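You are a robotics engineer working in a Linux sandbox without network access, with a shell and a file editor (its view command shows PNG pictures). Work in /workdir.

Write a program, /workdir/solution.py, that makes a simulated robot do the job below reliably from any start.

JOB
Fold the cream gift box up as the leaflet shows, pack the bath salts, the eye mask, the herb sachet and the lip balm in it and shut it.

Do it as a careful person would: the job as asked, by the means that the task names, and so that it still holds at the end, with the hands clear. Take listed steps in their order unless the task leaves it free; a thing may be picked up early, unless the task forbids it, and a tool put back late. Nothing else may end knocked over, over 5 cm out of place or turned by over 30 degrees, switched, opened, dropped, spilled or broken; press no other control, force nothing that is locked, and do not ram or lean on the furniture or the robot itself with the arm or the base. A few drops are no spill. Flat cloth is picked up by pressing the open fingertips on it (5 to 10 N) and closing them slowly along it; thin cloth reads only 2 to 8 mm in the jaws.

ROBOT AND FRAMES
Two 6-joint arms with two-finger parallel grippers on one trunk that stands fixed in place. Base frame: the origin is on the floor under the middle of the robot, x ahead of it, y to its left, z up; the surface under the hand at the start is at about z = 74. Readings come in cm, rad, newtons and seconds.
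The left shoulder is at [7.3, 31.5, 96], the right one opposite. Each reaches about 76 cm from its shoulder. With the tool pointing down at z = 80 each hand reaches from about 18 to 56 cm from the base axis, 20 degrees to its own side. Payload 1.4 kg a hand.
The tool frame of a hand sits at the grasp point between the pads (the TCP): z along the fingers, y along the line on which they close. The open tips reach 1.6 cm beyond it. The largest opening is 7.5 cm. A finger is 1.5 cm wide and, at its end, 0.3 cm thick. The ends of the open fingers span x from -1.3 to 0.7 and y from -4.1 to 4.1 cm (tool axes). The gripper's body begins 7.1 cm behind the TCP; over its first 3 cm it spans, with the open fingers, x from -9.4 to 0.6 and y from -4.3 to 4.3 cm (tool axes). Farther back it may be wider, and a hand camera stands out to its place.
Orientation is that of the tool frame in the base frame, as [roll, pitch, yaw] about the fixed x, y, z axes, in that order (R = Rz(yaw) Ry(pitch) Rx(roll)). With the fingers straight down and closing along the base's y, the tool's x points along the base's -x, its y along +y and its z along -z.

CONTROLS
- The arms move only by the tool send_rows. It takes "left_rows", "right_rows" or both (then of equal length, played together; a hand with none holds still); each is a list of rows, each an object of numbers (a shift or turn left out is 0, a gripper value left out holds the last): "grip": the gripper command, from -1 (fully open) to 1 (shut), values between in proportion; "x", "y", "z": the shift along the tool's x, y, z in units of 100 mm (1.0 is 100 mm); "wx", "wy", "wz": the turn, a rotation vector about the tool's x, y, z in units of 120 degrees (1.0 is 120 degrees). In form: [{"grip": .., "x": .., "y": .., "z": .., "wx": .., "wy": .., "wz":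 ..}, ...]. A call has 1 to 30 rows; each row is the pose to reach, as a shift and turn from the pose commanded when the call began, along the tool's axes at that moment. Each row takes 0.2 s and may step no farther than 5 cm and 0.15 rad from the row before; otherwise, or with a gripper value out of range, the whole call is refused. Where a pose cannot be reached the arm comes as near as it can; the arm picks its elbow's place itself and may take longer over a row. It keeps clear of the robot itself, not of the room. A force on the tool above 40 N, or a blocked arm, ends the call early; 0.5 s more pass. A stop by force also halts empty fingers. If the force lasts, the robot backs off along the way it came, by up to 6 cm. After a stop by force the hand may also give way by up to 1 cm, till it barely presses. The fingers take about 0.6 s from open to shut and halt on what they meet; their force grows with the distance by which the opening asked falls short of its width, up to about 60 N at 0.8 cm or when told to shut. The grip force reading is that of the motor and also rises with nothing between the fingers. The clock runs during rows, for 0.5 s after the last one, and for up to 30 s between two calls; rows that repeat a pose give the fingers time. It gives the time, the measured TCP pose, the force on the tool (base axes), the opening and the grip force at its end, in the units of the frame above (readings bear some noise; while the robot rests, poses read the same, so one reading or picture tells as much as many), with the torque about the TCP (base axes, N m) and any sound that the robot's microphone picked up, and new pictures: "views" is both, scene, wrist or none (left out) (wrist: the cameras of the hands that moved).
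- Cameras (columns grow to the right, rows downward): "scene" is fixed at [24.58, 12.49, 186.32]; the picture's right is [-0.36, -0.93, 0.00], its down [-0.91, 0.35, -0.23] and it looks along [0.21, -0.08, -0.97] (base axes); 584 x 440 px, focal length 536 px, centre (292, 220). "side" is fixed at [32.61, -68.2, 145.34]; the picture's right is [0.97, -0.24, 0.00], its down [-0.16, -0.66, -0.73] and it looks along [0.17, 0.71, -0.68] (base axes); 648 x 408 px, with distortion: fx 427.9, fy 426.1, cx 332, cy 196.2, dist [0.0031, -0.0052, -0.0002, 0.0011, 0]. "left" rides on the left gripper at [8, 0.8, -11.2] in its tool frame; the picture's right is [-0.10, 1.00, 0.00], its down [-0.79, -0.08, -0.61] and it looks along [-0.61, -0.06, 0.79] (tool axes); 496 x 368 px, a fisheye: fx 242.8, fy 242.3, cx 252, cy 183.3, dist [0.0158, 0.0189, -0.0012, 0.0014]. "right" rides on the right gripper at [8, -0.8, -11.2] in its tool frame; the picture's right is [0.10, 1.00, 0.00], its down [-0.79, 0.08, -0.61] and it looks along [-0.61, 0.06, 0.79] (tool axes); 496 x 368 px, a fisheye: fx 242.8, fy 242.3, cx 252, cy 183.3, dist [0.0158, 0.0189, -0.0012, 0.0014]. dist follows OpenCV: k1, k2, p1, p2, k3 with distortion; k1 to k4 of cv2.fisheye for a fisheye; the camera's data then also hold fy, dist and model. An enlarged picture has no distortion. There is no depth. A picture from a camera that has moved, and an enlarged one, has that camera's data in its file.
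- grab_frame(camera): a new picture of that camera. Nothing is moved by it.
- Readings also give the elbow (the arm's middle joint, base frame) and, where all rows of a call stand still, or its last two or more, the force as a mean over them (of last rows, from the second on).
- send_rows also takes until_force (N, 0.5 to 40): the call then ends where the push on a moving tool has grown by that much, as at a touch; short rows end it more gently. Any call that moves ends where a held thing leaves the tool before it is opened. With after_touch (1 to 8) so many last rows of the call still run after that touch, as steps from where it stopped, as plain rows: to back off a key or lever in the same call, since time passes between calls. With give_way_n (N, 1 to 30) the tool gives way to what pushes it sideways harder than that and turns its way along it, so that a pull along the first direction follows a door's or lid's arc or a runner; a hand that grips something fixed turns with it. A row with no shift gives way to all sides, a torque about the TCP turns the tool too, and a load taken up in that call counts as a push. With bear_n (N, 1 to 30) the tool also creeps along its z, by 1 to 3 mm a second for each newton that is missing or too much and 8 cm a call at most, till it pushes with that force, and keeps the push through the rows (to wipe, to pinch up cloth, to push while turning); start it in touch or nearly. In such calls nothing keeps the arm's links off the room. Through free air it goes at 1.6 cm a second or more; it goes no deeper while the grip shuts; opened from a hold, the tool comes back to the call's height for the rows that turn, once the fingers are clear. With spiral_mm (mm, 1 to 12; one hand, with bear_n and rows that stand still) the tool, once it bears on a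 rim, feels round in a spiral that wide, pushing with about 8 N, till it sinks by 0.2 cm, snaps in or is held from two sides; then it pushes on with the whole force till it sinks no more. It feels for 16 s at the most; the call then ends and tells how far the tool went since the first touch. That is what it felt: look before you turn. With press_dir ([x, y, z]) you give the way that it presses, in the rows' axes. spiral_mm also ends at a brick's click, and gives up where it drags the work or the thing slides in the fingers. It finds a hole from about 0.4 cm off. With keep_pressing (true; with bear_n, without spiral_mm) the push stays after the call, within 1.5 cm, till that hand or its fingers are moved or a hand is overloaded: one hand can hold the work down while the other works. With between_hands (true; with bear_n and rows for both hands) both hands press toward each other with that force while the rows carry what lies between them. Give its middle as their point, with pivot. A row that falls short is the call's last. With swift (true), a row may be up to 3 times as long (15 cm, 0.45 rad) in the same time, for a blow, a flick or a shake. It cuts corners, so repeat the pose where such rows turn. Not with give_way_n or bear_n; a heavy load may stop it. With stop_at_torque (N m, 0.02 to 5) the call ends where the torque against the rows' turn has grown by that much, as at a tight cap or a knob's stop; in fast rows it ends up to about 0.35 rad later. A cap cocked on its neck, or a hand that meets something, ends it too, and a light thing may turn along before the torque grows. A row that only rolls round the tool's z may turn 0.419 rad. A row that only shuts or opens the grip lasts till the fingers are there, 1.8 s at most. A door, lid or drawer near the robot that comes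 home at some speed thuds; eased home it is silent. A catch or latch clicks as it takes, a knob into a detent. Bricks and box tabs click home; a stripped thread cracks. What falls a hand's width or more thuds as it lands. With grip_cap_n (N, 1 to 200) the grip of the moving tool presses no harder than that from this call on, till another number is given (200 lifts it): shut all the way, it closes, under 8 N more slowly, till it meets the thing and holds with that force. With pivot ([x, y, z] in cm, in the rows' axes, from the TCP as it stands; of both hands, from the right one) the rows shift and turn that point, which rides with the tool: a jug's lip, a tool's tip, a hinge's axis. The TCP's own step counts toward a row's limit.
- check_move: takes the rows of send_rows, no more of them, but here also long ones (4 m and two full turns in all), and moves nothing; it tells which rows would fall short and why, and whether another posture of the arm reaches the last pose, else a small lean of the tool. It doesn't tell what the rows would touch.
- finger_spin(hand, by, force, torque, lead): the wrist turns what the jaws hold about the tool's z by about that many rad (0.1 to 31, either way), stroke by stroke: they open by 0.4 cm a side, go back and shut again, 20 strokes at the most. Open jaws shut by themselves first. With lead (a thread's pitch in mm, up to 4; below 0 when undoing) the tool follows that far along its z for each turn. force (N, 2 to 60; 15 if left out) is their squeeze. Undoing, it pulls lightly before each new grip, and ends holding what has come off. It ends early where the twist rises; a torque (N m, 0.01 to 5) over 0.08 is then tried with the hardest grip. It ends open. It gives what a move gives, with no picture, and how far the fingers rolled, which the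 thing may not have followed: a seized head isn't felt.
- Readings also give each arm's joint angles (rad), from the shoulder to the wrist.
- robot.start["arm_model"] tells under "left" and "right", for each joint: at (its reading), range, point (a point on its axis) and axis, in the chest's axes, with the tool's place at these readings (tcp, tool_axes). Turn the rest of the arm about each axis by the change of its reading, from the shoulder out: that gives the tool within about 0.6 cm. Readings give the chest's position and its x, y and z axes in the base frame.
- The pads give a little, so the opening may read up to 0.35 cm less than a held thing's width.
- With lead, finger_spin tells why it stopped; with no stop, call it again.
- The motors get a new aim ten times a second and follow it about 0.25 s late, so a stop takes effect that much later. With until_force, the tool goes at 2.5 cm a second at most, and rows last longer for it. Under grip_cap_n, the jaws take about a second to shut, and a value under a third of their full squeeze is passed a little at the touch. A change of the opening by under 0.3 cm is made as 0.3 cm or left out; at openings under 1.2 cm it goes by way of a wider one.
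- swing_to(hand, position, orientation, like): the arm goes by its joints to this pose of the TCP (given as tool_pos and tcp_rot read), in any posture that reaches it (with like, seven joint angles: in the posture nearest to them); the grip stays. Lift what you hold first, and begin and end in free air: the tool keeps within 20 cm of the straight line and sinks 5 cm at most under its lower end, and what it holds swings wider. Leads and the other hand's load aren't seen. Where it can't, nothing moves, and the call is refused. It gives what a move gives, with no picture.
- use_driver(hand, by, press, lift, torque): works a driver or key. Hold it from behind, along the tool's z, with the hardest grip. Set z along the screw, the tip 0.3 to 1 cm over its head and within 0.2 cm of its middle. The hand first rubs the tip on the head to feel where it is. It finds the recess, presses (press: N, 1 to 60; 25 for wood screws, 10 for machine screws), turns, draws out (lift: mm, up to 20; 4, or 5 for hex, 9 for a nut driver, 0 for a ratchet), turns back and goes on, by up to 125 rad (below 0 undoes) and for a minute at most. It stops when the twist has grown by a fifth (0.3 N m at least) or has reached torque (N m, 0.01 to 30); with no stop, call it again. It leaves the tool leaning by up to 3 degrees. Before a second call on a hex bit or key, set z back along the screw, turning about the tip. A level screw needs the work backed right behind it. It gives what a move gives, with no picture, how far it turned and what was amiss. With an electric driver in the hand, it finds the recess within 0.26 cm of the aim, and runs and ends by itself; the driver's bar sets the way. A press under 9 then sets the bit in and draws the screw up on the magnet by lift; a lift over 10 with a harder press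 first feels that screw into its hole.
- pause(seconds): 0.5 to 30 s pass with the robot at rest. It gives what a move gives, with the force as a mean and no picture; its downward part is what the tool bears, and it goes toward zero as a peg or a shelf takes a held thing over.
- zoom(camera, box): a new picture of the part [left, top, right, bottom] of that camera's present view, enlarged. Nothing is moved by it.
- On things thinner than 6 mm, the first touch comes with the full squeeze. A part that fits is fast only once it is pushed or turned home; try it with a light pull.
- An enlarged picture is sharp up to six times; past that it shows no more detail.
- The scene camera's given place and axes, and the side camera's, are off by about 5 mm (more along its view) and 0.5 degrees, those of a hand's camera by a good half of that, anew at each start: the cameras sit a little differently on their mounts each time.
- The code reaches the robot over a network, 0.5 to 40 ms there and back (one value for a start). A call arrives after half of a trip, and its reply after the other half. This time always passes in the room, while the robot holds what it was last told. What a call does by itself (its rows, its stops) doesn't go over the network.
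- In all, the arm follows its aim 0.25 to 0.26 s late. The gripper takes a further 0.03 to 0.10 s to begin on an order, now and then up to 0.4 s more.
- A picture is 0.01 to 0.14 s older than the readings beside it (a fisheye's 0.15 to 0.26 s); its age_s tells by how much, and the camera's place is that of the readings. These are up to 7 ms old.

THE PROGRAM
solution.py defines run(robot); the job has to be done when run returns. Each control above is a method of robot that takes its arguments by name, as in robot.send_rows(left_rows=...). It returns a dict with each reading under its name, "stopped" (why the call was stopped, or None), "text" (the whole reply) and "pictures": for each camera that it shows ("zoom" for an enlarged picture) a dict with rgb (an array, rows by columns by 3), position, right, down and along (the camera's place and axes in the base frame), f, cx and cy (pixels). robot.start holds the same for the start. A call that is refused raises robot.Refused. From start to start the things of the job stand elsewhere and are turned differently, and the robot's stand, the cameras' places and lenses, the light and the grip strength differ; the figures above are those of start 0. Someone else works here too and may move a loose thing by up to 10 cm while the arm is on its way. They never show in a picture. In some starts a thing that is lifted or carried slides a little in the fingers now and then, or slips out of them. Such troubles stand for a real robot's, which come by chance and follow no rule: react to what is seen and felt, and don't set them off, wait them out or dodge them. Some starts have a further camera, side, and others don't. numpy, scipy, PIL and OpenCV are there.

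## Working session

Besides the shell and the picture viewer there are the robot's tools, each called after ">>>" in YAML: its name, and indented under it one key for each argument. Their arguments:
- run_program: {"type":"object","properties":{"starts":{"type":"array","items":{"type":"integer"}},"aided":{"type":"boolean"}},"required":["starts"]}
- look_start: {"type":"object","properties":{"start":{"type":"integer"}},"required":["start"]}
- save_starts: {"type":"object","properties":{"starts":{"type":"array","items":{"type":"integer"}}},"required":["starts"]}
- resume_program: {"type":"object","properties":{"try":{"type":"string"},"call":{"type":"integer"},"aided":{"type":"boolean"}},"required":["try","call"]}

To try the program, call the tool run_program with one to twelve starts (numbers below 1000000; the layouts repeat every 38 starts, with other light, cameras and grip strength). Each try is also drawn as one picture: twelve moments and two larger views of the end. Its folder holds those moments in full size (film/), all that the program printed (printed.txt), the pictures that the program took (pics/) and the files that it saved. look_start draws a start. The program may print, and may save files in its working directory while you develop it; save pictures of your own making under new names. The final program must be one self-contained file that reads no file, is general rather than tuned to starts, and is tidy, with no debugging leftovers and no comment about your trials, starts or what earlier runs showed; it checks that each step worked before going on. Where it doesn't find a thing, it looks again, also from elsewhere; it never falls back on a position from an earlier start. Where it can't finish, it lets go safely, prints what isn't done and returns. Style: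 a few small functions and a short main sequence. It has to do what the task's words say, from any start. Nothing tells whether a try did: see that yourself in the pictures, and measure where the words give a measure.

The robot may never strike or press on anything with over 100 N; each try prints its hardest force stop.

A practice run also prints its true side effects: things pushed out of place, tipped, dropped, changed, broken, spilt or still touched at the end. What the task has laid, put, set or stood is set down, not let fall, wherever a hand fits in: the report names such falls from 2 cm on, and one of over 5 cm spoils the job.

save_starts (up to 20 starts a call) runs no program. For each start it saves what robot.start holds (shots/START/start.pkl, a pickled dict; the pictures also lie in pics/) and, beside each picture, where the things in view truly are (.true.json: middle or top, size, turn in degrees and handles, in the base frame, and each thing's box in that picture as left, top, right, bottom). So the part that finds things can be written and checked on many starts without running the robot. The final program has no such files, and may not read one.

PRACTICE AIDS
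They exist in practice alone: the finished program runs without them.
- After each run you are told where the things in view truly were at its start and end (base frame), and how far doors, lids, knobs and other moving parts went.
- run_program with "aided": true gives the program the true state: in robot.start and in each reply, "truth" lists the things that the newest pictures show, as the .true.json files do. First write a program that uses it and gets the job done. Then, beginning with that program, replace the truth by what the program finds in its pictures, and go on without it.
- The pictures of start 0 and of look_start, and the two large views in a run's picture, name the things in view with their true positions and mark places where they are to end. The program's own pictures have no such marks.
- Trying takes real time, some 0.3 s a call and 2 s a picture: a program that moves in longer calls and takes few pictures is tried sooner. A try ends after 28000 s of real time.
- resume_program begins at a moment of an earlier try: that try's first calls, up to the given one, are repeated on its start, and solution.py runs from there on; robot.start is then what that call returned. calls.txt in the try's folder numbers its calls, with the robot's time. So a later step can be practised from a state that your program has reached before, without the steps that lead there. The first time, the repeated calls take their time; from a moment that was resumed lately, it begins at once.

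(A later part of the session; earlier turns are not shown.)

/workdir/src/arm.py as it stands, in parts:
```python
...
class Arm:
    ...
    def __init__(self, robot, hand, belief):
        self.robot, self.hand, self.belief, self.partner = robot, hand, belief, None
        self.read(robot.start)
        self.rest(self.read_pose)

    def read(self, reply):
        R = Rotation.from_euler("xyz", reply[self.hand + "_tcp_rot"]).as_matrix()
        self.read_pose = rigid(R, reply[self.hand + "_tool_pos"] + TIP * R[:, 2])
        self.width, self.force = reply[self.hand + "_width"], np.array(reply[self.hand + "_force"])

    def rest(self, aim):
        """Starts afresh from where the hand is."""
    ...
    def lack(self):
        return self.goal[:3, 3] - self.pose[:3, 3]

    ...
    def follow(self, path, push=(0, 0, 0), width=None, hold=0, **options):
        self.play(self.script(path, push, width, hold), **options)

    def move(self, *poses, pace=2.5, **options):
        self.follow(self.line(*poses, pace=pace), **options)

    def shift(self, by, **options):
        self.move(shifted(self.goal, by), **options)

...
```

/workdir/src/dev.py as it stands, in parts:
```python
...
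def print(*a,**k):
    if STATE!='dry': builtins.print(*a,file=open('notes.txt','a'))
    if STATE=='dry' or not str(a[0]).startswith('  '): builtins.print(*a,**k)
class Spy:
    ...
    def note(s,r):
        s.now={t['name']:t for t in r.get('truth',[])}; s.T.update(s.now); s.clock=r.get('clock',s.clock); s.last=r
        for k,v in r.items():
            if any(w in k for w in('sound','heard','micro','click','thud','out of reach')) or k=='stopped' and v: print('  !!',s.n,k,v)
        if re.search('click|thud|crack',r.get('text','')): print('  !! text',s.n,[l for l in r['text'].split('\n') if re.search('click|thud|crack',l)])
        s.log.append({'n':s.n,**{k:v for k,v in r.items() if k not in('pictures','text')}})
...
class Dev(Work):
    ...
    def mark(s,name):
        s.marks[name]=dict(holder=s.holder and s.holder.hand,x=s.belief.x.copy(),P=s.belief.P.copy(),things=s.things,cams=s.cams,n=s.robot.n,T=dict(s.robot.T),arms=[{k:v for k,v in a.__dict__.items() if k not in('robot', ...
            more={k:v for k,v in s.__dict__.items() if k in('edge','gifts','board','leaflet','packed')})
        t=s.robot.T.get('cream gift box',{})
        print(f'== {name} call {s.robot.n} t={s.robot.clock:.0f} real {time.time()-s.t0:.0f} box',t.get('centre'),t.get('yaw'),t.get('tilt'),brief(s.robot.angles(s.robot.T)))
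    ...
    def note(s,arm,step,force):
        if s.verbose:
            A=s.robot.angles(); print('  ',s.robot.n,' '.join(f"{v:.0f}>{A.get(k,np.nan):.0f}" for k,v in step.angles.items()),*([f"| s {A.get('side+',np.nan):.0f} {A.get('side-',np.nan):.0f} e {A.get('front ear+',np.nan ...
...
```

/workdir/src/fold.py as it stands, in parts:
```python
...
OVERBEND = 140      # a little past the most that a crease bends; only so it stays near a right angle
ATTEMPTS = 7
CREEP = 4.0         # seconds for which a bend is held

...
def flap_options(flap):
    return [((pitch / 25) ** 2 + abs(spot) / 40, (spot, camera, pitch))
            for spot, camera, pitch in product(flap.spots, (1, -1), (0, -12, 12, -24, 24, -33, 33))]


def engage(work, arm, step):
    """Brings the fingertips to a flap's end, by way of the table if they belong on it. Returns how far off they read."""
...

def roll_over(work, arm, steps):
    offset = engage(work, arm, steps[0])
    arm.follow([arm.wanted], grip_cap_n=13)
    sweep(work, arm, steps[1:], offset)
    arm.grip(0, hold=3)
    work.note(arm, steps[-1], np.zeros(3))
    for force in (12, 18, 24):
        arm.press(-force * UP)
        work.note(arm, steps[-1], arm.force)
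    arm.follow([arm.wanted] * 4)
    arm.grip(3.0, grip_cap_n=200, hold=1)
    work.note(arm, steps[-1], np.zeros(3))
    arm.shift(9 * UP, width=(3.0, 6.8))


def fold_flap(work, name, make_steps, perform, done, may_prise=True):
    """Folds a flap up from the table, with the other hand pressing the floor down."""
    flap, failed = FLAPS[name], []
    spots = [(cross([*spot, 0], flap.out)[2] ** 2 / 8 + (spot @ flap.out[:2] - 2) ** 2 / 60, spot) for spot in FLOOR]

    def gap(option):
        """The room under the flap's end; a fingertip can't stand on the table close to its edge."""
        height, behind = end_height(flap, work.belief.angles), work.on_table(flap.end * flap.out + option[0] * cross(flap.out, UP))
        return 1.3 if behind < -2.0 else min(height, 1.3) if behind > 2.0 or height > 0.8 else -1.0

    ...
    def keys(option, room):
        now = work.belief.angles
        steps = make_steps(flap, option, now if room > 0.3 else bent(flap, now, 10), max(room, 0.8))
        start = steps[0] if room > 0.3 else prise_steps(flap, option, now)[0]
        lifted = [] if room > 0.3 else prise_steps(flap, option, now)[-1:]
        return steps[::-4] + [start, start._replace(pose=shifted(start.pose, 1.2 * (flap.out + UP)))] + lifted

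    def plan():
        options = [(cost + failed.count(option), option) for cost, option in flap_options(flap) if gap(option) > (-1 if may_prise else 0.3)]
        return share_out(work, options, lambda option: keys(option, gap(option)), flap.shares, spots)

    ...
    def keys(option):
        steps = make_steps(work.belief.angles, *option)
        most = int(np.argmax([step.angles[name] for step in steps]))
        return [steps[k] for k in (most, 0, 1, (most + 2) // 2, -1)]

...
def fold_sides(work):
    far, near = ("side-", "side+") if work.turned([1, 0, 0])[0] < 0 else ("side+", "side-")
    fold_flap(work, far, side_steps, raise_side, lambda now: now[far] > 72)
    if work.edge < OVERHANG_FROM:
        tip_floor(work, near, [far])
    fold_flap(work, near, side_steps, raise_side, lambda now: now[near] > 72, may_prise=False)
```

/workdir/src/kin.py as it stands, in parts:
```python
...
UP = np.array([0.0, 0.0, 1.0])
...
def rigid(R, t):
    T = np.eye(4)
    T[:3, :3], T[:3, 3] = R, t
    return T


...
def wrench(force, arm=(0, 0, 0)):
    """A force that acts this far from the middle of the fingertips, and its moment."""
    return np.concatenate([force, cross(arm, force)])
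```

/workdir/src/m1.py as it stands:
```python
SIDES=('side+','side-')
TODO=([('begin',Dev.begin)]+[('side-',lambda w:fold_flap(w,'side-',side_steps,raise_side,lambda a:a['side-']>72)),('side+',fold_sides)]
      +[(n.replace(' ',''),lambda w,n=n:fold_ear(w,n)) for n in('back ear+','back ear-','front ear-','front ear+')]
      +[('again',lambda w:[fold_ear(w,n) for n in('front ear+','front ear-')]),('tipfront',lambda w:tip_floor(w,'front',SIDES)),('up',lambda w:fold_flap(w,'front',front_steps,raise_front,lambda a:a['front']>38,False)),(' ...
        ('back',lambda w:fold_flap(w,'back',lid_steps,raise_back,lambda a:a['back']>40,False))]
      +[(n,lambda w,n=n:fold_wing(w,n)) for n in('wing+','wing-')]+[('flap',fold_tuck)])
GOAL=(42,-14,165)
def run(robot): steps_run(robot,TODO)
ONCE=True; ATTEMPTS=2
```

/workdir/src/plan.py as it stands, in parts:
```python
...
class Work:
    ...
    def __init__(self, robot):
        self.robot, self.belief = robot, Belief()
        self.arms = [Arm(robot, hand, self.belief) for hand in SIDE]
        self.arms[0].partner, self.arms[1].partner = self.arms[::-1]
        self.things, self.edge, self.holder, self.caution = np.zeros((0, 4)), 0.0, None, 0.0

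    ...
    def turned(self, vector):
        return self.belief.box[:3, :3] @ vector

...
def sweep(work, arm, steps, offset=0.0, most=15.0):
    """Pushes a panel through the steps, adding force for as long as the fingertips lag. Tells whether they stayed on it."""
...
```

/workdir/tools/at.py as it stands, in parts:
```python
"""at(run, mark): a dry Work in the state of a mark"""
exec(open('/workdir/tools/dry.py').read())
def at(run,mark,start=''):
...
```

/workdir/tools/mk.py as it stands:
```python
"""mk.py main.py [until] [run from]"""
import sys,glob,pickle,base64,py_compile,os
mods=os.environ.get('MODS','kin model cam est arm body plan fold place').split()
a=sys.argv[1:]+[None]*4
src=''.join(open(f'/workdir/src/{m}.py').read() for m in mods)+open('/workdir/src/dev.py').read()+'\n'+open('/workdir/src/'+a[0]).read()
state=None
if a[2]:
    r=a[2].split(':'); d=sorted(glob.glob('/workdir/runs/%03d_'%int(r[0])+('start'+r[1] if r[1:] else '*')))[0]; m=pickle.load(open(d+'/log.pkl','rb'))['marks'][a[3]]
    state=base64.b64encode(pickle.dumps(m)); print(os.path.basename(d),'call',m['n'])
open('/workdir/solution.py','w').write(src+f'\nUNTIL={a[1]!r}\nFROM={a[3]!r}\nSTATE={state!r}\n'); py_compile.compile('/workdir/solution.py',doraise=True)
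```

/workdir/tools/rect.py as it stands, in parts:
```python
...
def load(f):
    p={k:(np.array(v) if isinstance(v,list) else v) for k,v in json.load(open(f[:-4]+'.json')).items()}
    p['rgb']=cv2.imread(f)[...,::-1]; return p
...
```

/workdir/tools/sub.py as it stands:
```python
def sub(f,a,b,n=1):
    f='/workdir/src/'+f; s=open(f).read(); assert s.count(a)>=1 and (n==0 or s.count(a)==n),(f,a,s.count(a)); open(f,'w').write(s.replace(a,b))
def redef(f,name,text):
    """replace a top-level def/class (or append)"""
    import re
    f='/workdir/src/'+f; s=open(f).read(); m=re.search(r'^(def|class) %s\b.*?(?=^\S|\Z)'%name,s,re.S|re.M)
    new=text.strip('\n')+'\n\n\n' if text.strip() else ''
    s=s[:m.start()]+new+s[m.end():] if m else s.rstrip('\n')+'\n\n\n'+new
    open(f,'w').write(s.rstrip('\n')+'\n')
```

```bash
cd /workdir && cat > /tmp/ed.py <<'EOF'
import sys; sys.path.insert(0,'/workdir/tools')
from sub import *
redef('fold.py','roll_over','''
def roll_over(work, arm, steps):
    """In the end the gripper's body presses on the wall's top while the jaws knead the inner wall, till both tabs click."""
    sweep(work, arm, steps[1:], engage(work, arm, steps[0]))
    R, clicks = steps[-1].pose[:3, :3], arm.clicks + 2
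    pose, heel = rigid(R, [steps[-1].pose[0, 3], -7.45, 5.15 - (R @ HEEL)[2]]), wrench(-UP, work.turned(0.8 * R @ HEEL))
    arm.move(work.belief.box @ pose, pace=0.12, push=10 * heel, width=(arm.width, 1.05), hold=2)
    for force, width in product((20, 20, 21, 22, 23, 24, 24), (0.6, 1.6)):
        if arm.clicks < clicks and arm.lack[2] > -2:
            arm.follow([arm.wanted] * 5, push=force * heel, width=width)
            work.note(arm, steps[-1], arm.force)
    work.latched = arm.clicks >= clicks
    arm.follow([arm.wanted] * 4, width=3.0)
    arm.shift(7 * UP, width=(3.0, 6.8))
''')
sub('fold.py','''ATTEMPTS = 7
''','''HEEL = np.array([-10.4, 0, -7.9])      # the corner of the gripper's body, from the fingertips
ATTEMPTS = 7
''')
sub('fold.py','''def fold_flap(work, name, make_steps, perform, done, may_prise=True):''','''def fold_flap(work, name, make_steps, perform, done, may_prise=False, ways=None, also=()):''')
sub('fold.py','''for cost, option in flap_options(flap) if''','''for cost, option in ways or flap_options(flap) if''')
sub('fold.py','''lambda option: keys(option, gap(option)), flap.shares, spots)''','''lambda option: keys(option, gap(option)), (*flap.shares, *also), spots)''')
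sub('fold.py','''lambda now: now[far] > 72)''','''lambda now: now[far] > 72, may_prise=True)''')
sub('fold.py','''lambda now: now[near] > 72, may_prise=False)''','''lambda now: now[near] > 72)''')
redef('fold.py','fold_front','''
def roll_front(work):
    ways = [(cost, (spot * camera, camera, -pitch * camera)) for (cost, pitch), spot, camera in product(((0, 25), (1, 20)), (5, 4, 6.3), (1, -1))]
    fold_flap(work, "front", roll_steps, roll_over, lambda now: work.latched, ways=ways, also=("front ear+", "front ear-"))
''')
sub('arm.py','''self.belief, self.partner = robot, hand, belief, None''','''self.belief, self.partner, self.clicks = robot, hand, belief, None, 0''')
sub('arm.py','''np.array(reply[self.hand + "_force"])
''','''np.array(reply[self.hand + "_force"])
        self.clicks += reply.get("heard", "").count("click")
''')
sub('plan.py','''self.holder, self.caution = np.zeros((0, 4)), 0.0, None, 0.0''','''self.holder, self.caution, self.latched = np.zeros((0, 4)), 0.0, None, 0.0, False''')
sub('dev.py',"'leaflet','packed')","'leaflet','packed','latched')")
sub('m1.py',"('front',lambda w:fold_flap(w,'front',roll_steps,roll_over,lambda a:a['front']+a['top']+a['inner']>255,False))","('front',roll_front),('trouble',lambda w:0)")
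sub('m1.py',"lambda a:a['side-']>72)","lambda a:a['side-']>72,True)")
EOF
python3 /tmp/ed.py; python3 tools/mk.py m1.py flap 71 trouble
```

```text
071_start37 call 365
```

>>> resume_program:
  try: "071_start37"
  call: 365
  aided: true

```text
start 37: the program ran to its end; ended at 780 s after 68 calls; force stops 0; side effects: none; picture: runs/072_start37/film.png
truly, at the start (base frame, cm): cream gift box middle [34.3, -6.1, 74.1], turned 176.0 degrees; bath salts middle [38.8, 39.3, 76.2], turned -179.0 degrees; cream gift box inside top [34.3, -6.3, 74.3], turned 176.0 degrees; eye mask middle [38.2, 31.7, 76.1], turned 176.0 degrees; herb sachet middle [37.7, 16.5, 76.1], turned 175.0 degrees; lip balm middle [38.3, 24.1, 76.2], turned -178.0 degrees; gift board middle [38.4, 27.9, 74.6], turned 178.0 degrees; cream gift box right side middle [23.3, -5.3, 74.1], turned to 0.0 degrees (shut 90.0, open 0.0); cream gift box right front ear middle [24.0, 5.1, 74.1], turned to -0.0 degrees (shut 90.0, open 0.0); cream gift box front wall middle [35.1, 4.2, 74.1], turned to -0.0 degrees (shut 90.0, open 0.0); cream gift box right back ear middle [22.5, -15.6, 74.1], turned to 0.0 degrees (shut 90.0, open 0.0); cream gift box wall top middle [35.3, 7.0, 74.1], turned to -0.0 degrees (shut 90.0, open 0.0); cream gift box back wall middle [33.6, -16.5, 74.1], turned to -0.0 degrees (shut 90.0, open 0.0); cream gift box inner wall middle [35.5, 9.7, 74.1], turned to 0.0 degrees (shut 90.0, open 0.0); cream gift box left side middle [45.4, -6.9, 74.1], turned to 0.0 degrees (shut 90.0, open 0.0); cream gift box left front ear middle [46.2, 3.6, 74.1], turned to -0.0 degrees (shut 90.0, open 0.0)
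truly, at the end (base frame, cm): cream gift box middle [37.3, -7.9, 74.1], turned 175.0 degrees; bath salts middle [38.8, 39.3, 76.2], turned -179.0 degrees; cream gift box inside top [37.3, -8.1, 74.3], turned 175.0 degrees; eye mask middle [38.2, 31.7, 76.1], turned 176.0 degrees; herb sachet middle [37.7, 16.5, 76.1], turned 175.0 degrees; lip balm middle [38.3, 24.1, 76.2], turned -178.0 degrees; cream gift box lid middle [35.9, -22.7, 83.2], turned to 45.9 degrees (shut 90.0, open 0.0); cream gift box inner wall middle [37.9, -0.8, 76.8], turned to 101.6 degrees (shut 90.0, open 0.0); cream gift box left front ear middle [43.7, -0.9, 76.7], turned to 89.9 degrees (shut 90.0, open 0.0); cream gift box front wall middle [38.0, 0.0, 76.6], turned to 89.6 degrees (shut 90.0, open 0.0); cream gift box wall top middle [38.0, -0.4, 79.1], turned to 77.4 degrees (shut 90.0, open 0.0); cream gift box lid flap middle [35.7, -25.7, 92.1], turned to 1.4 degrees (shut 90.0, open 0.0); cream gift box left side middle [46.0, -8.7, 76.6], turned to 88.5 degrees (shut 90.0, open 0.0); cream gift box right front ear middle [32.2, 0.1, 76.7], turned to 89.6 degrees (shut 90.0, open 0.0); cream gift box left lid wing middle [46.0, -23.7, 83.5], turned to 0.3 degrees (shut 90.0, open 0.0); cream gift box right lid wing middle [25.9, -21.8, 83.5], turned to 1.2 degrees (shut 90.0, open 0.0)
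truly, parts that move: cream gift box right side turns from 90 (shut) to 0 (open) degrees: 0 at the start, 0 to 89 on the way, 88.6 at the end; cream gift box right front ear turns from 90 (shut) to 0 (open) degrees: -0 at the start, -0 to 90 on the way, 89.6 at the end; cream gift box front wall turns from 90 (shut) to 0 (open) degrees: -0 at the start, -0 to 90.5 on the way, 89.6 at the end; cream gift box right back ear turns from 90 (shut) to 0 (open) degrees: 0 at the start, 0 to 85.9 on the way, 85.7 at the end; cream gift box wall top turns from 90 (shut) to 0 (open) degrees: -0 at the start, -0 to 80.9 on the way, 77.4 at the end; cream gift box back wall turns from 90 (shut) to 0 (open) degrees: -0 at the start, -0 to 51.2 on the way, 48.4 at the end; cream gift box inner wall turns from 90 (shut) to 0 (open) degrees: 0 at the start, 0 to 121.4 on the way, 101.6 at the end; cream gift box left side turns from 90 (shut) to 0 (open) degrees: 0 at the start, 0 to 88.9 on the way, 88.5 at the end
== tipback call 399 t=710 real 74 box [37.3, -8.0, 74.1] 175.0 0 s+=89 fE+=90 f=90 bE+=83 top=77 b=12 inner=102 s-=88 fE-=90 wing+=1 bE-=81
== back call 431 t=770 real 150 box [37.3, -7.9, 74.1] 175.0 0 s+=89 fE+=90 f=90 bE+=86 top=77 b=48 inner=102 s-=88 fE-=90 flap=1 wing+=1 lid=46 bE-=86
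TROUBLE the hands find no room for it
== trouble call 433 t=780 real 343 box [37.3, -7.9, 74.1] 175.0 0 s+=89 fE+=90 f=90 bE+=86 top=77 b=48 inner=102 s-=88 fE-=90 flap=1 wing+=1 lid=46 bE-=86
```

```bash
cd /workdir && cat runs/072_start37/notes.txt | cut -c1-170
```

```text
  plan 3.9 at [ 37.   -12.   175.01] left ('side+', -3, -30, 1, 33) pin [0.   9.91] [0.14 0.63 0.77] [ 1.  -0.2 -0. ] 1.5s
  plan 3.2 at [ 37.    -8.   175.01] left ('side+', -3, -30, 1, 33) pin [0.   9.91] [0.14 0.63 0.77] [ 1.  -0.2 -0. ] 1.6s
  aim 0.71 [ 0.11 -0.05  0.43]
  slid True [ 37.    -8.    74.   175.01] [ 37.3   -7.9   74.   175.01]
  plan 3.2 at [ 37.3   -7.9  175.01] left ('side+', -3, -30, 1, 33) pin [0.   9.91] [0.14 0.63 0.77] [ 1.  -0.2 -0. ] 2.1s
  aim 0.58 [-0.06 -0.09 -0.07]
   389 0>-0 [ 8.58 -2.87  1.72] lack [ 0.1  -0.26  0.  ] F [0. 0. 0.]
   390 33>33 [ 8.57 -0.52  7.6 ] lack [ 0.11  0.03 -0.11] F [0. 0. 0.]
   391 33>33 [ 8.57 -0.52  7.6 ] lack [ 0.11  0.03 -0.11] F [0. 0. 0.]
== tipback call 399 t=710 real 74 box [37.3, -8.0, 74.1] 175.0 0 s+=89 fE+=90 f=90 bE+=83 top=77 b=12 inner=102 s-=88 fE-=90 wing+=1 bE-=81
  plan 2.6 at [ 37.3   -8.   175.01] right (0, 1, 0) pin [-3.  -2.5] [-0.22 -0.47  0.86] [ 0.4 -0.8 -0.4] 7.6s
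  aim 0.77 [-0.37 -0.2   0.19]
   409 12>nan -0>-0 0>0 [ 0.04 32.25  3.51] lack [-0.05  0.09 -0.09] F [-0.1 -0.9  0.1]
   410 18>nan 4>2 1>0 [-0.4  30.48  7.56] lack [ 0.4  -0.27 -0.37] F [-0.  -2.5  1.5]
   411 24>nan 8>6 2>0 [-0.42 29.02 11.12] lack [ 0.42 -0.57 -0.4 ] F [ 0.  -2.   1.5]
   412 30>nan 13>12 3>2 [-0.42 26.93 14.31] lack [ 0.42 -0.83 -0.4 ] F [ 0.  -1.5  1.5]
   413 35>nan 17>24 4>3 [-0.43 23.77 17.41] lack [ 0.43 -0.46 -0.8 ] F [-0.  -1.1  2.2]
   414 41>nan 21>31 4>3 [-0.22 19.68 19.27] lack [ 0.22  0.44 -0.48] F [ 0.  -0.7  2. ]
   415 47>nan 26>34 5>3 [-0.06 16.15 20.81] lack [ 0.06  0.46 -0.41] F [-0.  -0.4  1.9]
   416 53>nan 30>34 6>3 [-0.24 12.79 21.87] lack [ 0.24  0.3  -0.5 ] F [-0.  -0.1  1.7]
   417 59>nan 34>34 7>3 [-0.16  9.17 21.89] lack [ 0.16  0.38 -0.15] F [-0.   0.2  1.6]
   418 57>nan 38>44 [-0.02  8.96 19.06] lack [ 0.02  0.8  -0.82] F [-0.  -0.4  2.1]
   419 62>nan 37>62 [ 0.4   8.33 15.22] lack [-0.4   0.51  0.51] F [ 0.  -2.5  2.6]
   420 67>nan 36>62 [ 0.23  7.93 12.87] lack [-0.23  0.33  0.32] F [-0.  -0.8  2.9]
   421 72>51 35>68 [ 0.19  7.25 11.13] lack [-0.19  0.8  -0.47] F [-0.   0.   3.2]
   422 77>50 34>74 [0.35 7.06 9.87] lack [-0.35  0.52 -0.01] F [-0.  -1.7  4. ]
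   423 82>50 32>83 [0.35 6.54 8.95] lack [-0.35  0.65  0.09] F [-0.  -1.7  4.8]
   424 87>50 31>83 [0.35 6.52 8.92] lack [-0.35  0.4  -0.72] F [-0.  -1.7  5.6]
   425 92>50 30>83 [0.35 6.56 8.91] lack [-0.35  0.2  -1.53] F [-0.  -3.3  6.5]
   426 92>48 30>85 [0.37 6.66 8.8 ] lack [-0.37  0.09 -1.42] F [ 0.  -5.2  7.6]
== back call 431 t=770 real 150 box [37.3, -7.9, 74.1] 175.0 0 s+=89 fE+=90 f=90 bE+=86 top=77 b=48 inner=102 s-=88 fE-=90 flap=1 wing+=1 lid=46 bE-=86
TROUBLE the hands find no room for it
== trouble call 433 t=780 real 343 box [37.3, -7.9, 74.1] 175.0 0 s+=89 fE+=90 f=90 bE+=86 top=77 b=48 inner=102 s-=88 fE-=90 flap=1 wing+=1 lid=46 bE-=86
```

View /workdir/runs/072_start37/film.png

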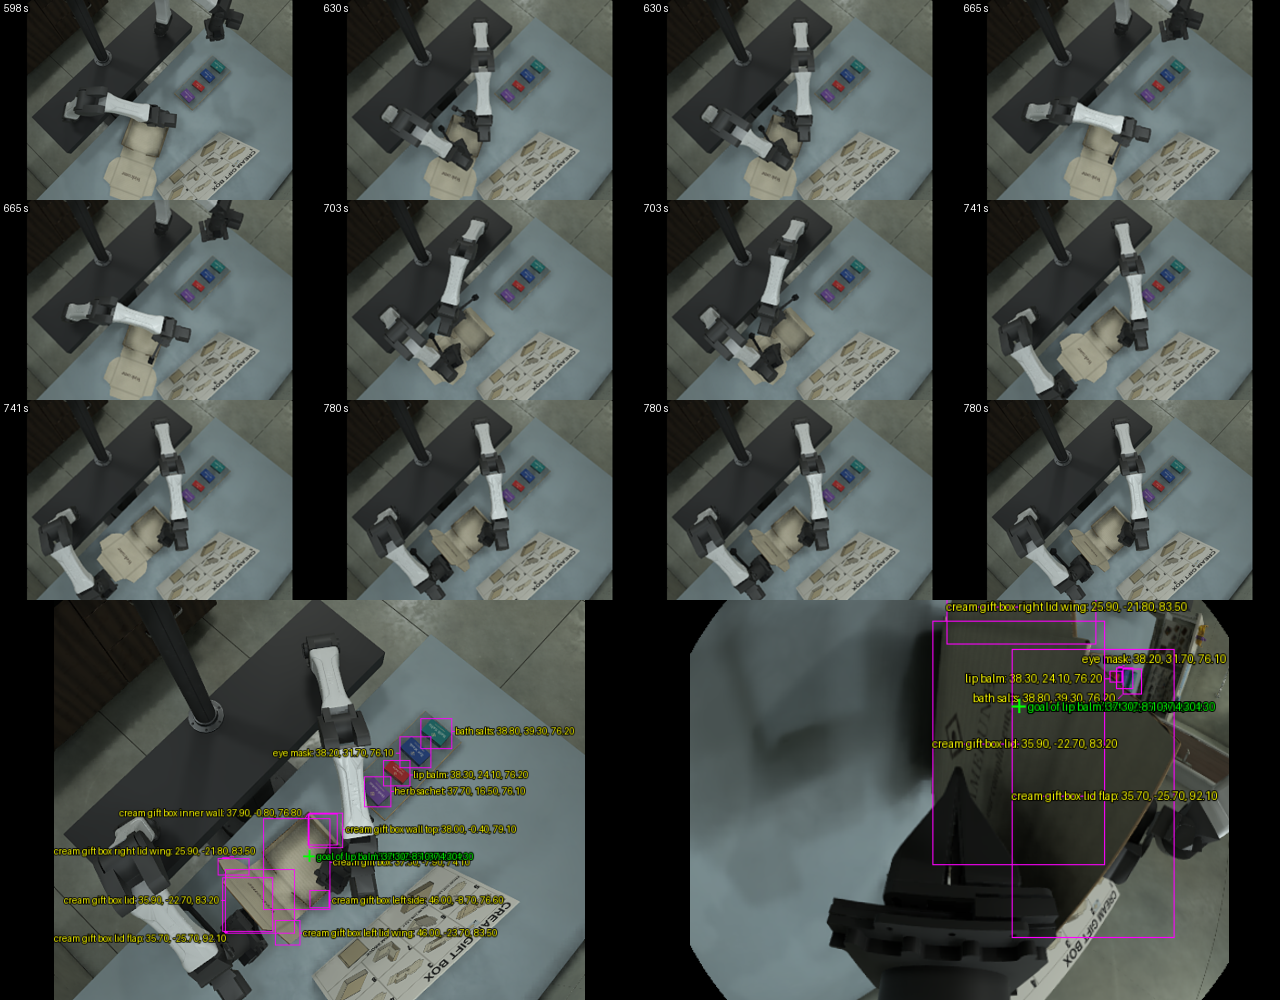

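```bash
cd /workdir && python3 - <<'EOF'
import pickle
d=pickle.load(open('runs/072_start37/log.pkl','rb'))
for l in d['log']:
    T={t['name']:t for t in l.get('truth',[])}
    if l['n']>405: print(l['n'],l.get('clock'),[T.get('cream gift box '+n,{}).get('now') for n in('back wall','lid','right back ear','left back ear')],l.get('right_force'),l.get('heard'))
EOF
```

```text
406 734.3 [None, -0.4, None, 81.0] [0.6, 0.4, 2.3] None
407 None [None, -0.4, None, 81.0] None None
408 735.8 [None, -0.4, None, 81.0] [1.5, 0.1, 1.2] None
409 736.5 [None, -0.4, None, 81.0] [0.8, -0.2, -0.6] None
410 738.6 [None, 2.0, None, 81.0] [-1.2, -5.4, -0.3] None
411 740.5 [None, 6.3, None, 81.0] [0.2, -4.5, -0.9] None
412 742.5 [None, 12.0, None, 81.2] [-1.4, -4.2, -0.3] None
413 744.4 [None, 24.3, None, 81.4] [-0.5, -5.4, 1.0] None
414 746.3 [None, 30.8, None, 83.0] [1.3, -1.7, -0.5] None
415 748.2 [None, 33.6, None, 84.5] [0.3, -1.6, -2.0] None
416 750.1 [None, 33.5, None, 85.8] [-4.4, -0.2, -3.2] None
417 751.9 [None, 33.6, None, 86.8] [1.0, -1.1, 0.7] None
418 753.6 [None, 43.6, None, 86.2] [-0.2, 0.0, 4.2] None
419 755.1 [None, 62.3, None, 84.7] [1.4, -0.4, 1.9] None
420 756.6 [None, 62.3, None, None] [1.5, -0.3, 0.9] None
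421 758.1 [51.2, 67.5, None, None] [1.4, -0.5, 2.2] None
422 759.0 [50.0, 74.4, 85.9, None] [0.3, -1.9, 3.2] None
423 760.0 [49.9, 82.9, 85.9, 85.7] [-0.2, -2.1, 3.5] None
424 760.9 [49.9, 83.2, 85.9, 85.7] [-0.7, -4.4, 8.5] None
425 761.8 [49.8, 83.2, 85.9, 85.7] [-0.7, -6.7, 13.2] None
426 762.5 [48.5, 84.7, 85.7, 85.6] [-0.6, -7.9, 16.1] None
427 767.0 [48.4, 84.8, 85.7, 85.5] [-0.9, -6.4, 15.8] None
428 769.3 [None, 45.9, None, None] [-4.7, 3.1, 0.0] None
429 770.0 [None, 45.9, None, None] [-0.4, 0.1, -4.1] None
430 None [None, 45.9, None, None] None None
431 None [None, 45.9, None, None] None None
432 779.5 [None, 45.9, None, None] [-0.9, 0.1, -2.6] None
433 780.2 [None, 45.9, None, None] [-0.4, 0.5, -2.3] None
```

```bash
cd /workdir && wc -l src/*.py tools/*.py && cat src/model.py src/arm.py
```

```text
   165 src/arm.py
    67 src/body.py
    27 src/cam.py
   110 src/dev.py
    13 src/e40.py
    18 src/e41.py
    20 src/e42.py
    17 src/e43.py
    25 src/e44.py
    23 src/e45.py
     1 src/edges.py
   217 src/est.py
   373 src/fold.py
   155 src/kin.py
     9 src/m1.py
    52 src/model.py
   119 src/place.py
   254 src/plan.py
     9 tools/at.py
     8 tools/dr.py
     8 tools/dry.py
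    22 tools/fake.py
    13 tools/layouts.py
    15 tools/lib.py
    14 tools/log.py
    10 tools/mk.py
    15 tools/mont.py
    10 tools/rect.py
    23 tools/scan.py
     9 tools/sub.py
    14 tools/t1.py
    12 tools/t10.py
    68 tools/t2.py
    16 tools/t3.py
    26 tools/t4.py
    14 tools/t5.py
    26 tools/t6.py
    21 tools/t7.py
    21 tools/t8.py
     8 tools/t9.py
    11 tools/why.py
  2058 total


# ---------------------------------------------------------------- the box
# Box frame (cm): origin under the middle of the floor, x to its right side, y to the lid, z up.

TABLE = 74.0
CARD = 0.3


def mirrored(half):
    return half + [(-x, y) for x, y in reversed(half)]


def box_panels():
    """name: (parent, a point of the crease, the way out from the crease, outline in the flat blank)"""
    panels = {
        "floor": (None, (0, 0), (0, 0), mirrored([(8.65, -7.91), (8.65, 7.91)])),
        "front": ("floor", (0, -7.91), (0, -1), mirrored([(8.62, -7.91), (8.77, -8.4), (8.77, -12.81)])),
        "top": ("front", (0, -12.81), (0, -1), mirrored([(8.33, -12.81), (8.33, -13.5)])),
        "inner": ("top", (0, -13.5), (0, -1), mirrored([(8.32, -13.5), (8.03, -18.08), (6.5, -18.08), (6.2, -18.38),
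                                                       (3.22, -18.38), (2.95, -18.08)])),
        "back": ("floor", (0, 7.91), (0, 1), mirrored([(8.6, 7.91), (8.6, 12.81)])),
        "lid": ("back", (0, 12.81), (0, 1), mirrored([(8.22, 12.81), (8.22, 27.6)])),
        "flap": ("lid", (0, 27.6), (0, 1), mirrored([(7.68, 27.6), (6.5, 31.62)])),
    }
    for s, tag in ((1, "+"), (-1, "-")):
        for name, parent, at, out, outline in (
            ("side", "floor", (8.65, 0), (1, 0), [(8.65, -7.57), (13.5, -7.57), (13.5, 7.57), (8.65, 7.57)]),
            ("front ear", "side" + tag, (0, -7.57), (0, -1),
             [(8.95, -7.57), (8.95, -13.45), (12.28, -13.45), (13.3, -11.43), (13.3, -7.57)]),
            ("back ear", "side" + tag, (0, 7.57), (0, 1),
             [(8.95, 7.57), (13.28, 7.57), (13.28, 11.2), (12.26, 13.17), (8.95, 13.17)]),
            ("wing", "lid", (8.2, 0), (1, 0), [(8.2, 13.44), (8.95, 13.6), (9.75, 14.12), (10.6, 15.05), (11.4, 16.25),
                                               (12.22, 17.88), (12.22, 25.25), (8.2, 26.86)]),
        ):
            panels[name + tag] = (parent, (s * at[0], at[1]), (s * out[0], out[1]), [(s * x, y) for x, y in outline])
    return panels


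PANELS = box_panels()
SLOTS = [[(s * 2.9, -7.45), (s * 6.55, -7.45), (s * 6.55, -6.96), (s * 2.9, -6.96)] for s in (1, -1)]


def folded(angles):
    """For each panel, the map from the flat blank to the box frame at these crease angles (degrees)."""
    maps = {"floor": np.eye(4)}
    for name, (parent, at, out, _) in PANELS.items():
        if parent:
            R = rotation(np.radians(angles.get(name, 0.0)) * np.array([out[1], -out[0], 0]))
            pivot = np.array([*at, CARD / 2])
            maps[name] = maps[parent] @ rigid(R, pivot - R @ pivot)
    return maps


# ---------------------------------------------------------------- moving the soft arms

STIFFNESS = np.array([80.0, 80.0, 80.0, 20.0, 10.0, 10.0]) * 100      # N cm for a radian
FLEX = 0.08                                                           # unread give, as a share of the read one
DRAG_UP = np.array([5.0, 13.0, 12.0, 10.0, 9.0, 7.0]) / 1000          # how far a moving joint trails its aim
DRAG_DOWN = np.array([5.0, 20.0, 12.0, 12.0, 9.0, 7.0]) / 1000
OPEN = 7.5


class Trouble(Exception):
    pass


def in_short_steps(last, steps):
    """The same aims and openings, with more in between where a row would be too long."""
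    short = []
    for aim, width in steps:
        far, angle = apart(last, aim)
        n = int(max(far / 4.6, angle / 0.145)) + 1
        short, last = short + [(between(last, aim, k / n), width) for k in range(1, n + 1)], aim
    return short


class Arm:
    """Moves a hand through true poses, allowing for its joints' offsets, friction and softness."""

    def __init__(self, robot, hand, belief):
        self.robot, self.hand, self.belief, self.partner, self.clicks = robot, hand, belief, None, 0
        self.read(robot.start)
        self.rest(self.read_pose)

    def read(self, reply):
        R = Rotation.from_euler("xyz", reply[self.hand + "_tcp_rot"]).as_matrix()
        self.read_pose = rigid(R, reply[self.hand + "_tool_pos"] + TIP * R[:, 2])
        self.width, self.force = reply[self.hand + "_width"], np.array(reply[self.hand + "_force"])
        self.clicks += reply.get("heard", "").count("click")

    def rest(self, aim):
        """Starts afresh from where the hand is."""
        self.aim, self.lead, self.push = aim, np.zeros(6), np.zeros(6)
        self.wanted = self.q

    def relax(self):
        """After a call that ended early the robot's aim isn't known; this sets it to where the hand is."""
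        self.rest(self.read_pose)
        R = self.aim[:3, :3]
        with suppress(self.robot.Refused):
            self.read(self.robot.swing_to(hand=self.hand, position=(self.aim[:3, 3] - TIP * R[:, 2]).tolist(),
                                          orientation=Rotation.from_matrix(R).as_euler("xyz").tolist()))

    def resume(self, reply):
        """A stop of the other arm has taken this one's push off, too."""
        self.read(reply)
        aim, self.aim = self.aim, self.read_pose
        if np.any(self.push):
            self.play([(between(self.aim, aim, part), None) for part in (0.4, 0.7, 1.0)])
        else:
            self.rest(self.aim)

    @property
    def q(self):
        q = joints_for(self.hand, self.read_pose)
        return q - FLEX * (joints_for(self.hand, self.aim) - q - self.lead)

    def true_pose(self, q):
        return forward(self.hand, q + self.belief[self.hand])[0]

    @property
    def pose(self):
        return self.true_pose(self.q)

    @property
    def goal(self):
        return self.true_pose(self.wanted)

    @property
    def lack(self):
        return self.goal[:3, 3] - self.pose[:3, 3]

    def joints(self, pose):
        return joints_for(self.hand, pose) - self.belief[self.hand]

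    def line(self, *poses, pace=2.5):
        """Joint readings along straight lines through the poses, pace cm a row."""
        path, start = [], self.goal
        for pose in poses:
            far, angle = apart(start, pose)
            n = int(max(far / pace, angle / min(0.11, 0.07 * pace))) + 1
            path += [self.joints(between(start, pose, k / n)) for k in range(1, n + 1)]
            start = pose
        return path

    def script(self, path, push=(0, 0, 0), width=None, hold=0):
        """Aims and openings that play a path while the push on the fingertips (N) goes over to the one given."""
        if np.any((path < JOINT_LOW - 0.03) | (path > JOINT_HIGH + 0.03)):
            raise Trouble(f"the {self.hand} arm can't reach that far")
        aims, pushes = [], np.linspace(self.push, np.pad(push, (0, 6 - len(push))), len(path) + 1)[1:]
        for q, force in zip(path, pushes):
            self.lead = np.clip(self.lead + 6 * (q - self.wanted), np.minimum(self.lead, -DRAG_DOWN),
                                np.maximum(self.lead, DRAG_UP))
            self.wanted, self.push = q, force
            q = q + self.lead + force @ jacobian(self.hand, q) * (1 + FLEX) / STIFFNESS
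            aims.append(forward(self.hand, np.clip(q, JOINT_LOW + 0.01, JOINT_HIGH - 0.01))[0])
        widths = [None] * len(aims) if width is None else np.linspace(*np.resize(width, 2), len(aims) + 1)[1:]
        steps = list(zip(aims, widths))
        return steps + steps[-1:] * hold

    def row(self, aim, width):
        to_tcp = rigid(np.eye(3), -TIP * UP)
        step = inverse(self.aim @ to_tcp) @ aim @ to_tcp
        numbers = [*step[:3, 3] / 10, *np.degrees(rotvec(step[:3, :3])) / 120]
        row = dict(zip(("x", "y", "z", "wx", "wy", "wz"), map(float, numbers)))
        return row if width is None else {**row, "grip": float(1 - 2 * width / OPEN)}

    def play(self, steps, **options):
        """Sends such a script. Where card that slides between the jaws has ended a call, the rest is sent anew."""
        slips = 0
        while steps:
            steps = in_short_steps(self.aim, steps)
            part, steps = steps[:30], steps[30:]
            reply = self.robot.send_rows(**{self.hand + "_rows": [self.row(*step) for step in part]}, **options)
            self.read(reply)
            why = reply["stopped"] or next((why for key, why in reply.items() if "out of reach" in key), None)
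            if reply["stopped"]:
                self.partner.resume(reply)
            if not why:
                self.aim = part[-1][0]
            elif "left the tool" in why and slips < 5:
                done = re.search(r"row (\d+)", why)
                self.aim, steps, slips = self.read_pose, part[int(done[1]) - 1 if done else 0:] + steps, slips + 1
            else:
                missed = np.linalg.norm(self.goal[:3, 3] - self.true_pose(joints_for(self.hand, self.read_pose))[:3, 3])
                self.relax()
                if missed > 1.5:
                    raise Trouble(f"a move was stopped: {why}")
                return

    def follow(self, path, push=(0, 0, 0), width=None, hold=0, **options):
        self.play(self.script(path, push, width, hold), **options)

    def move(self, *poses, pace=2.5, **options):
        self.follow(self.line(*poses, pace=pace), **options)

    def shift(self, by, **options):
        self.move(shifted(self.goal, by), **options)

    def settle(self, within=0.1):
        """In free air: takes up what the hand still lacks of its goal."""
        for _ in range(3):
            if np.linalg.norm(self.lack) < within:
                break
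            goal, self.wanted = self.wanted, self.q
            self.lead = np.clip(joints_for(self.hand, self.aim) - self.wanted, -2 * DRAG_DOWN, 2 * DRAG_UP)
            self.follow([goal])

    def grip(self, width, **options):
        self.follow([self.wanted], push=self.push, width=width, **options)

    def press(self, force):
        """Pushes with that force (N) from where the fingertips are."""
        self.wanted, force = self.q, np.pad(force, (0, 6 - len(force)))
        self.lead = np.clip(6 * (force @ jacobian(self.hand, self.wanted)) / STIFFNESS, -DRAG_DOWN, DRAG_UP) * 0.5
        self.follow([self.wanted] * (2 + int(np.linalg.norm(force) / 3)), push=force)
```

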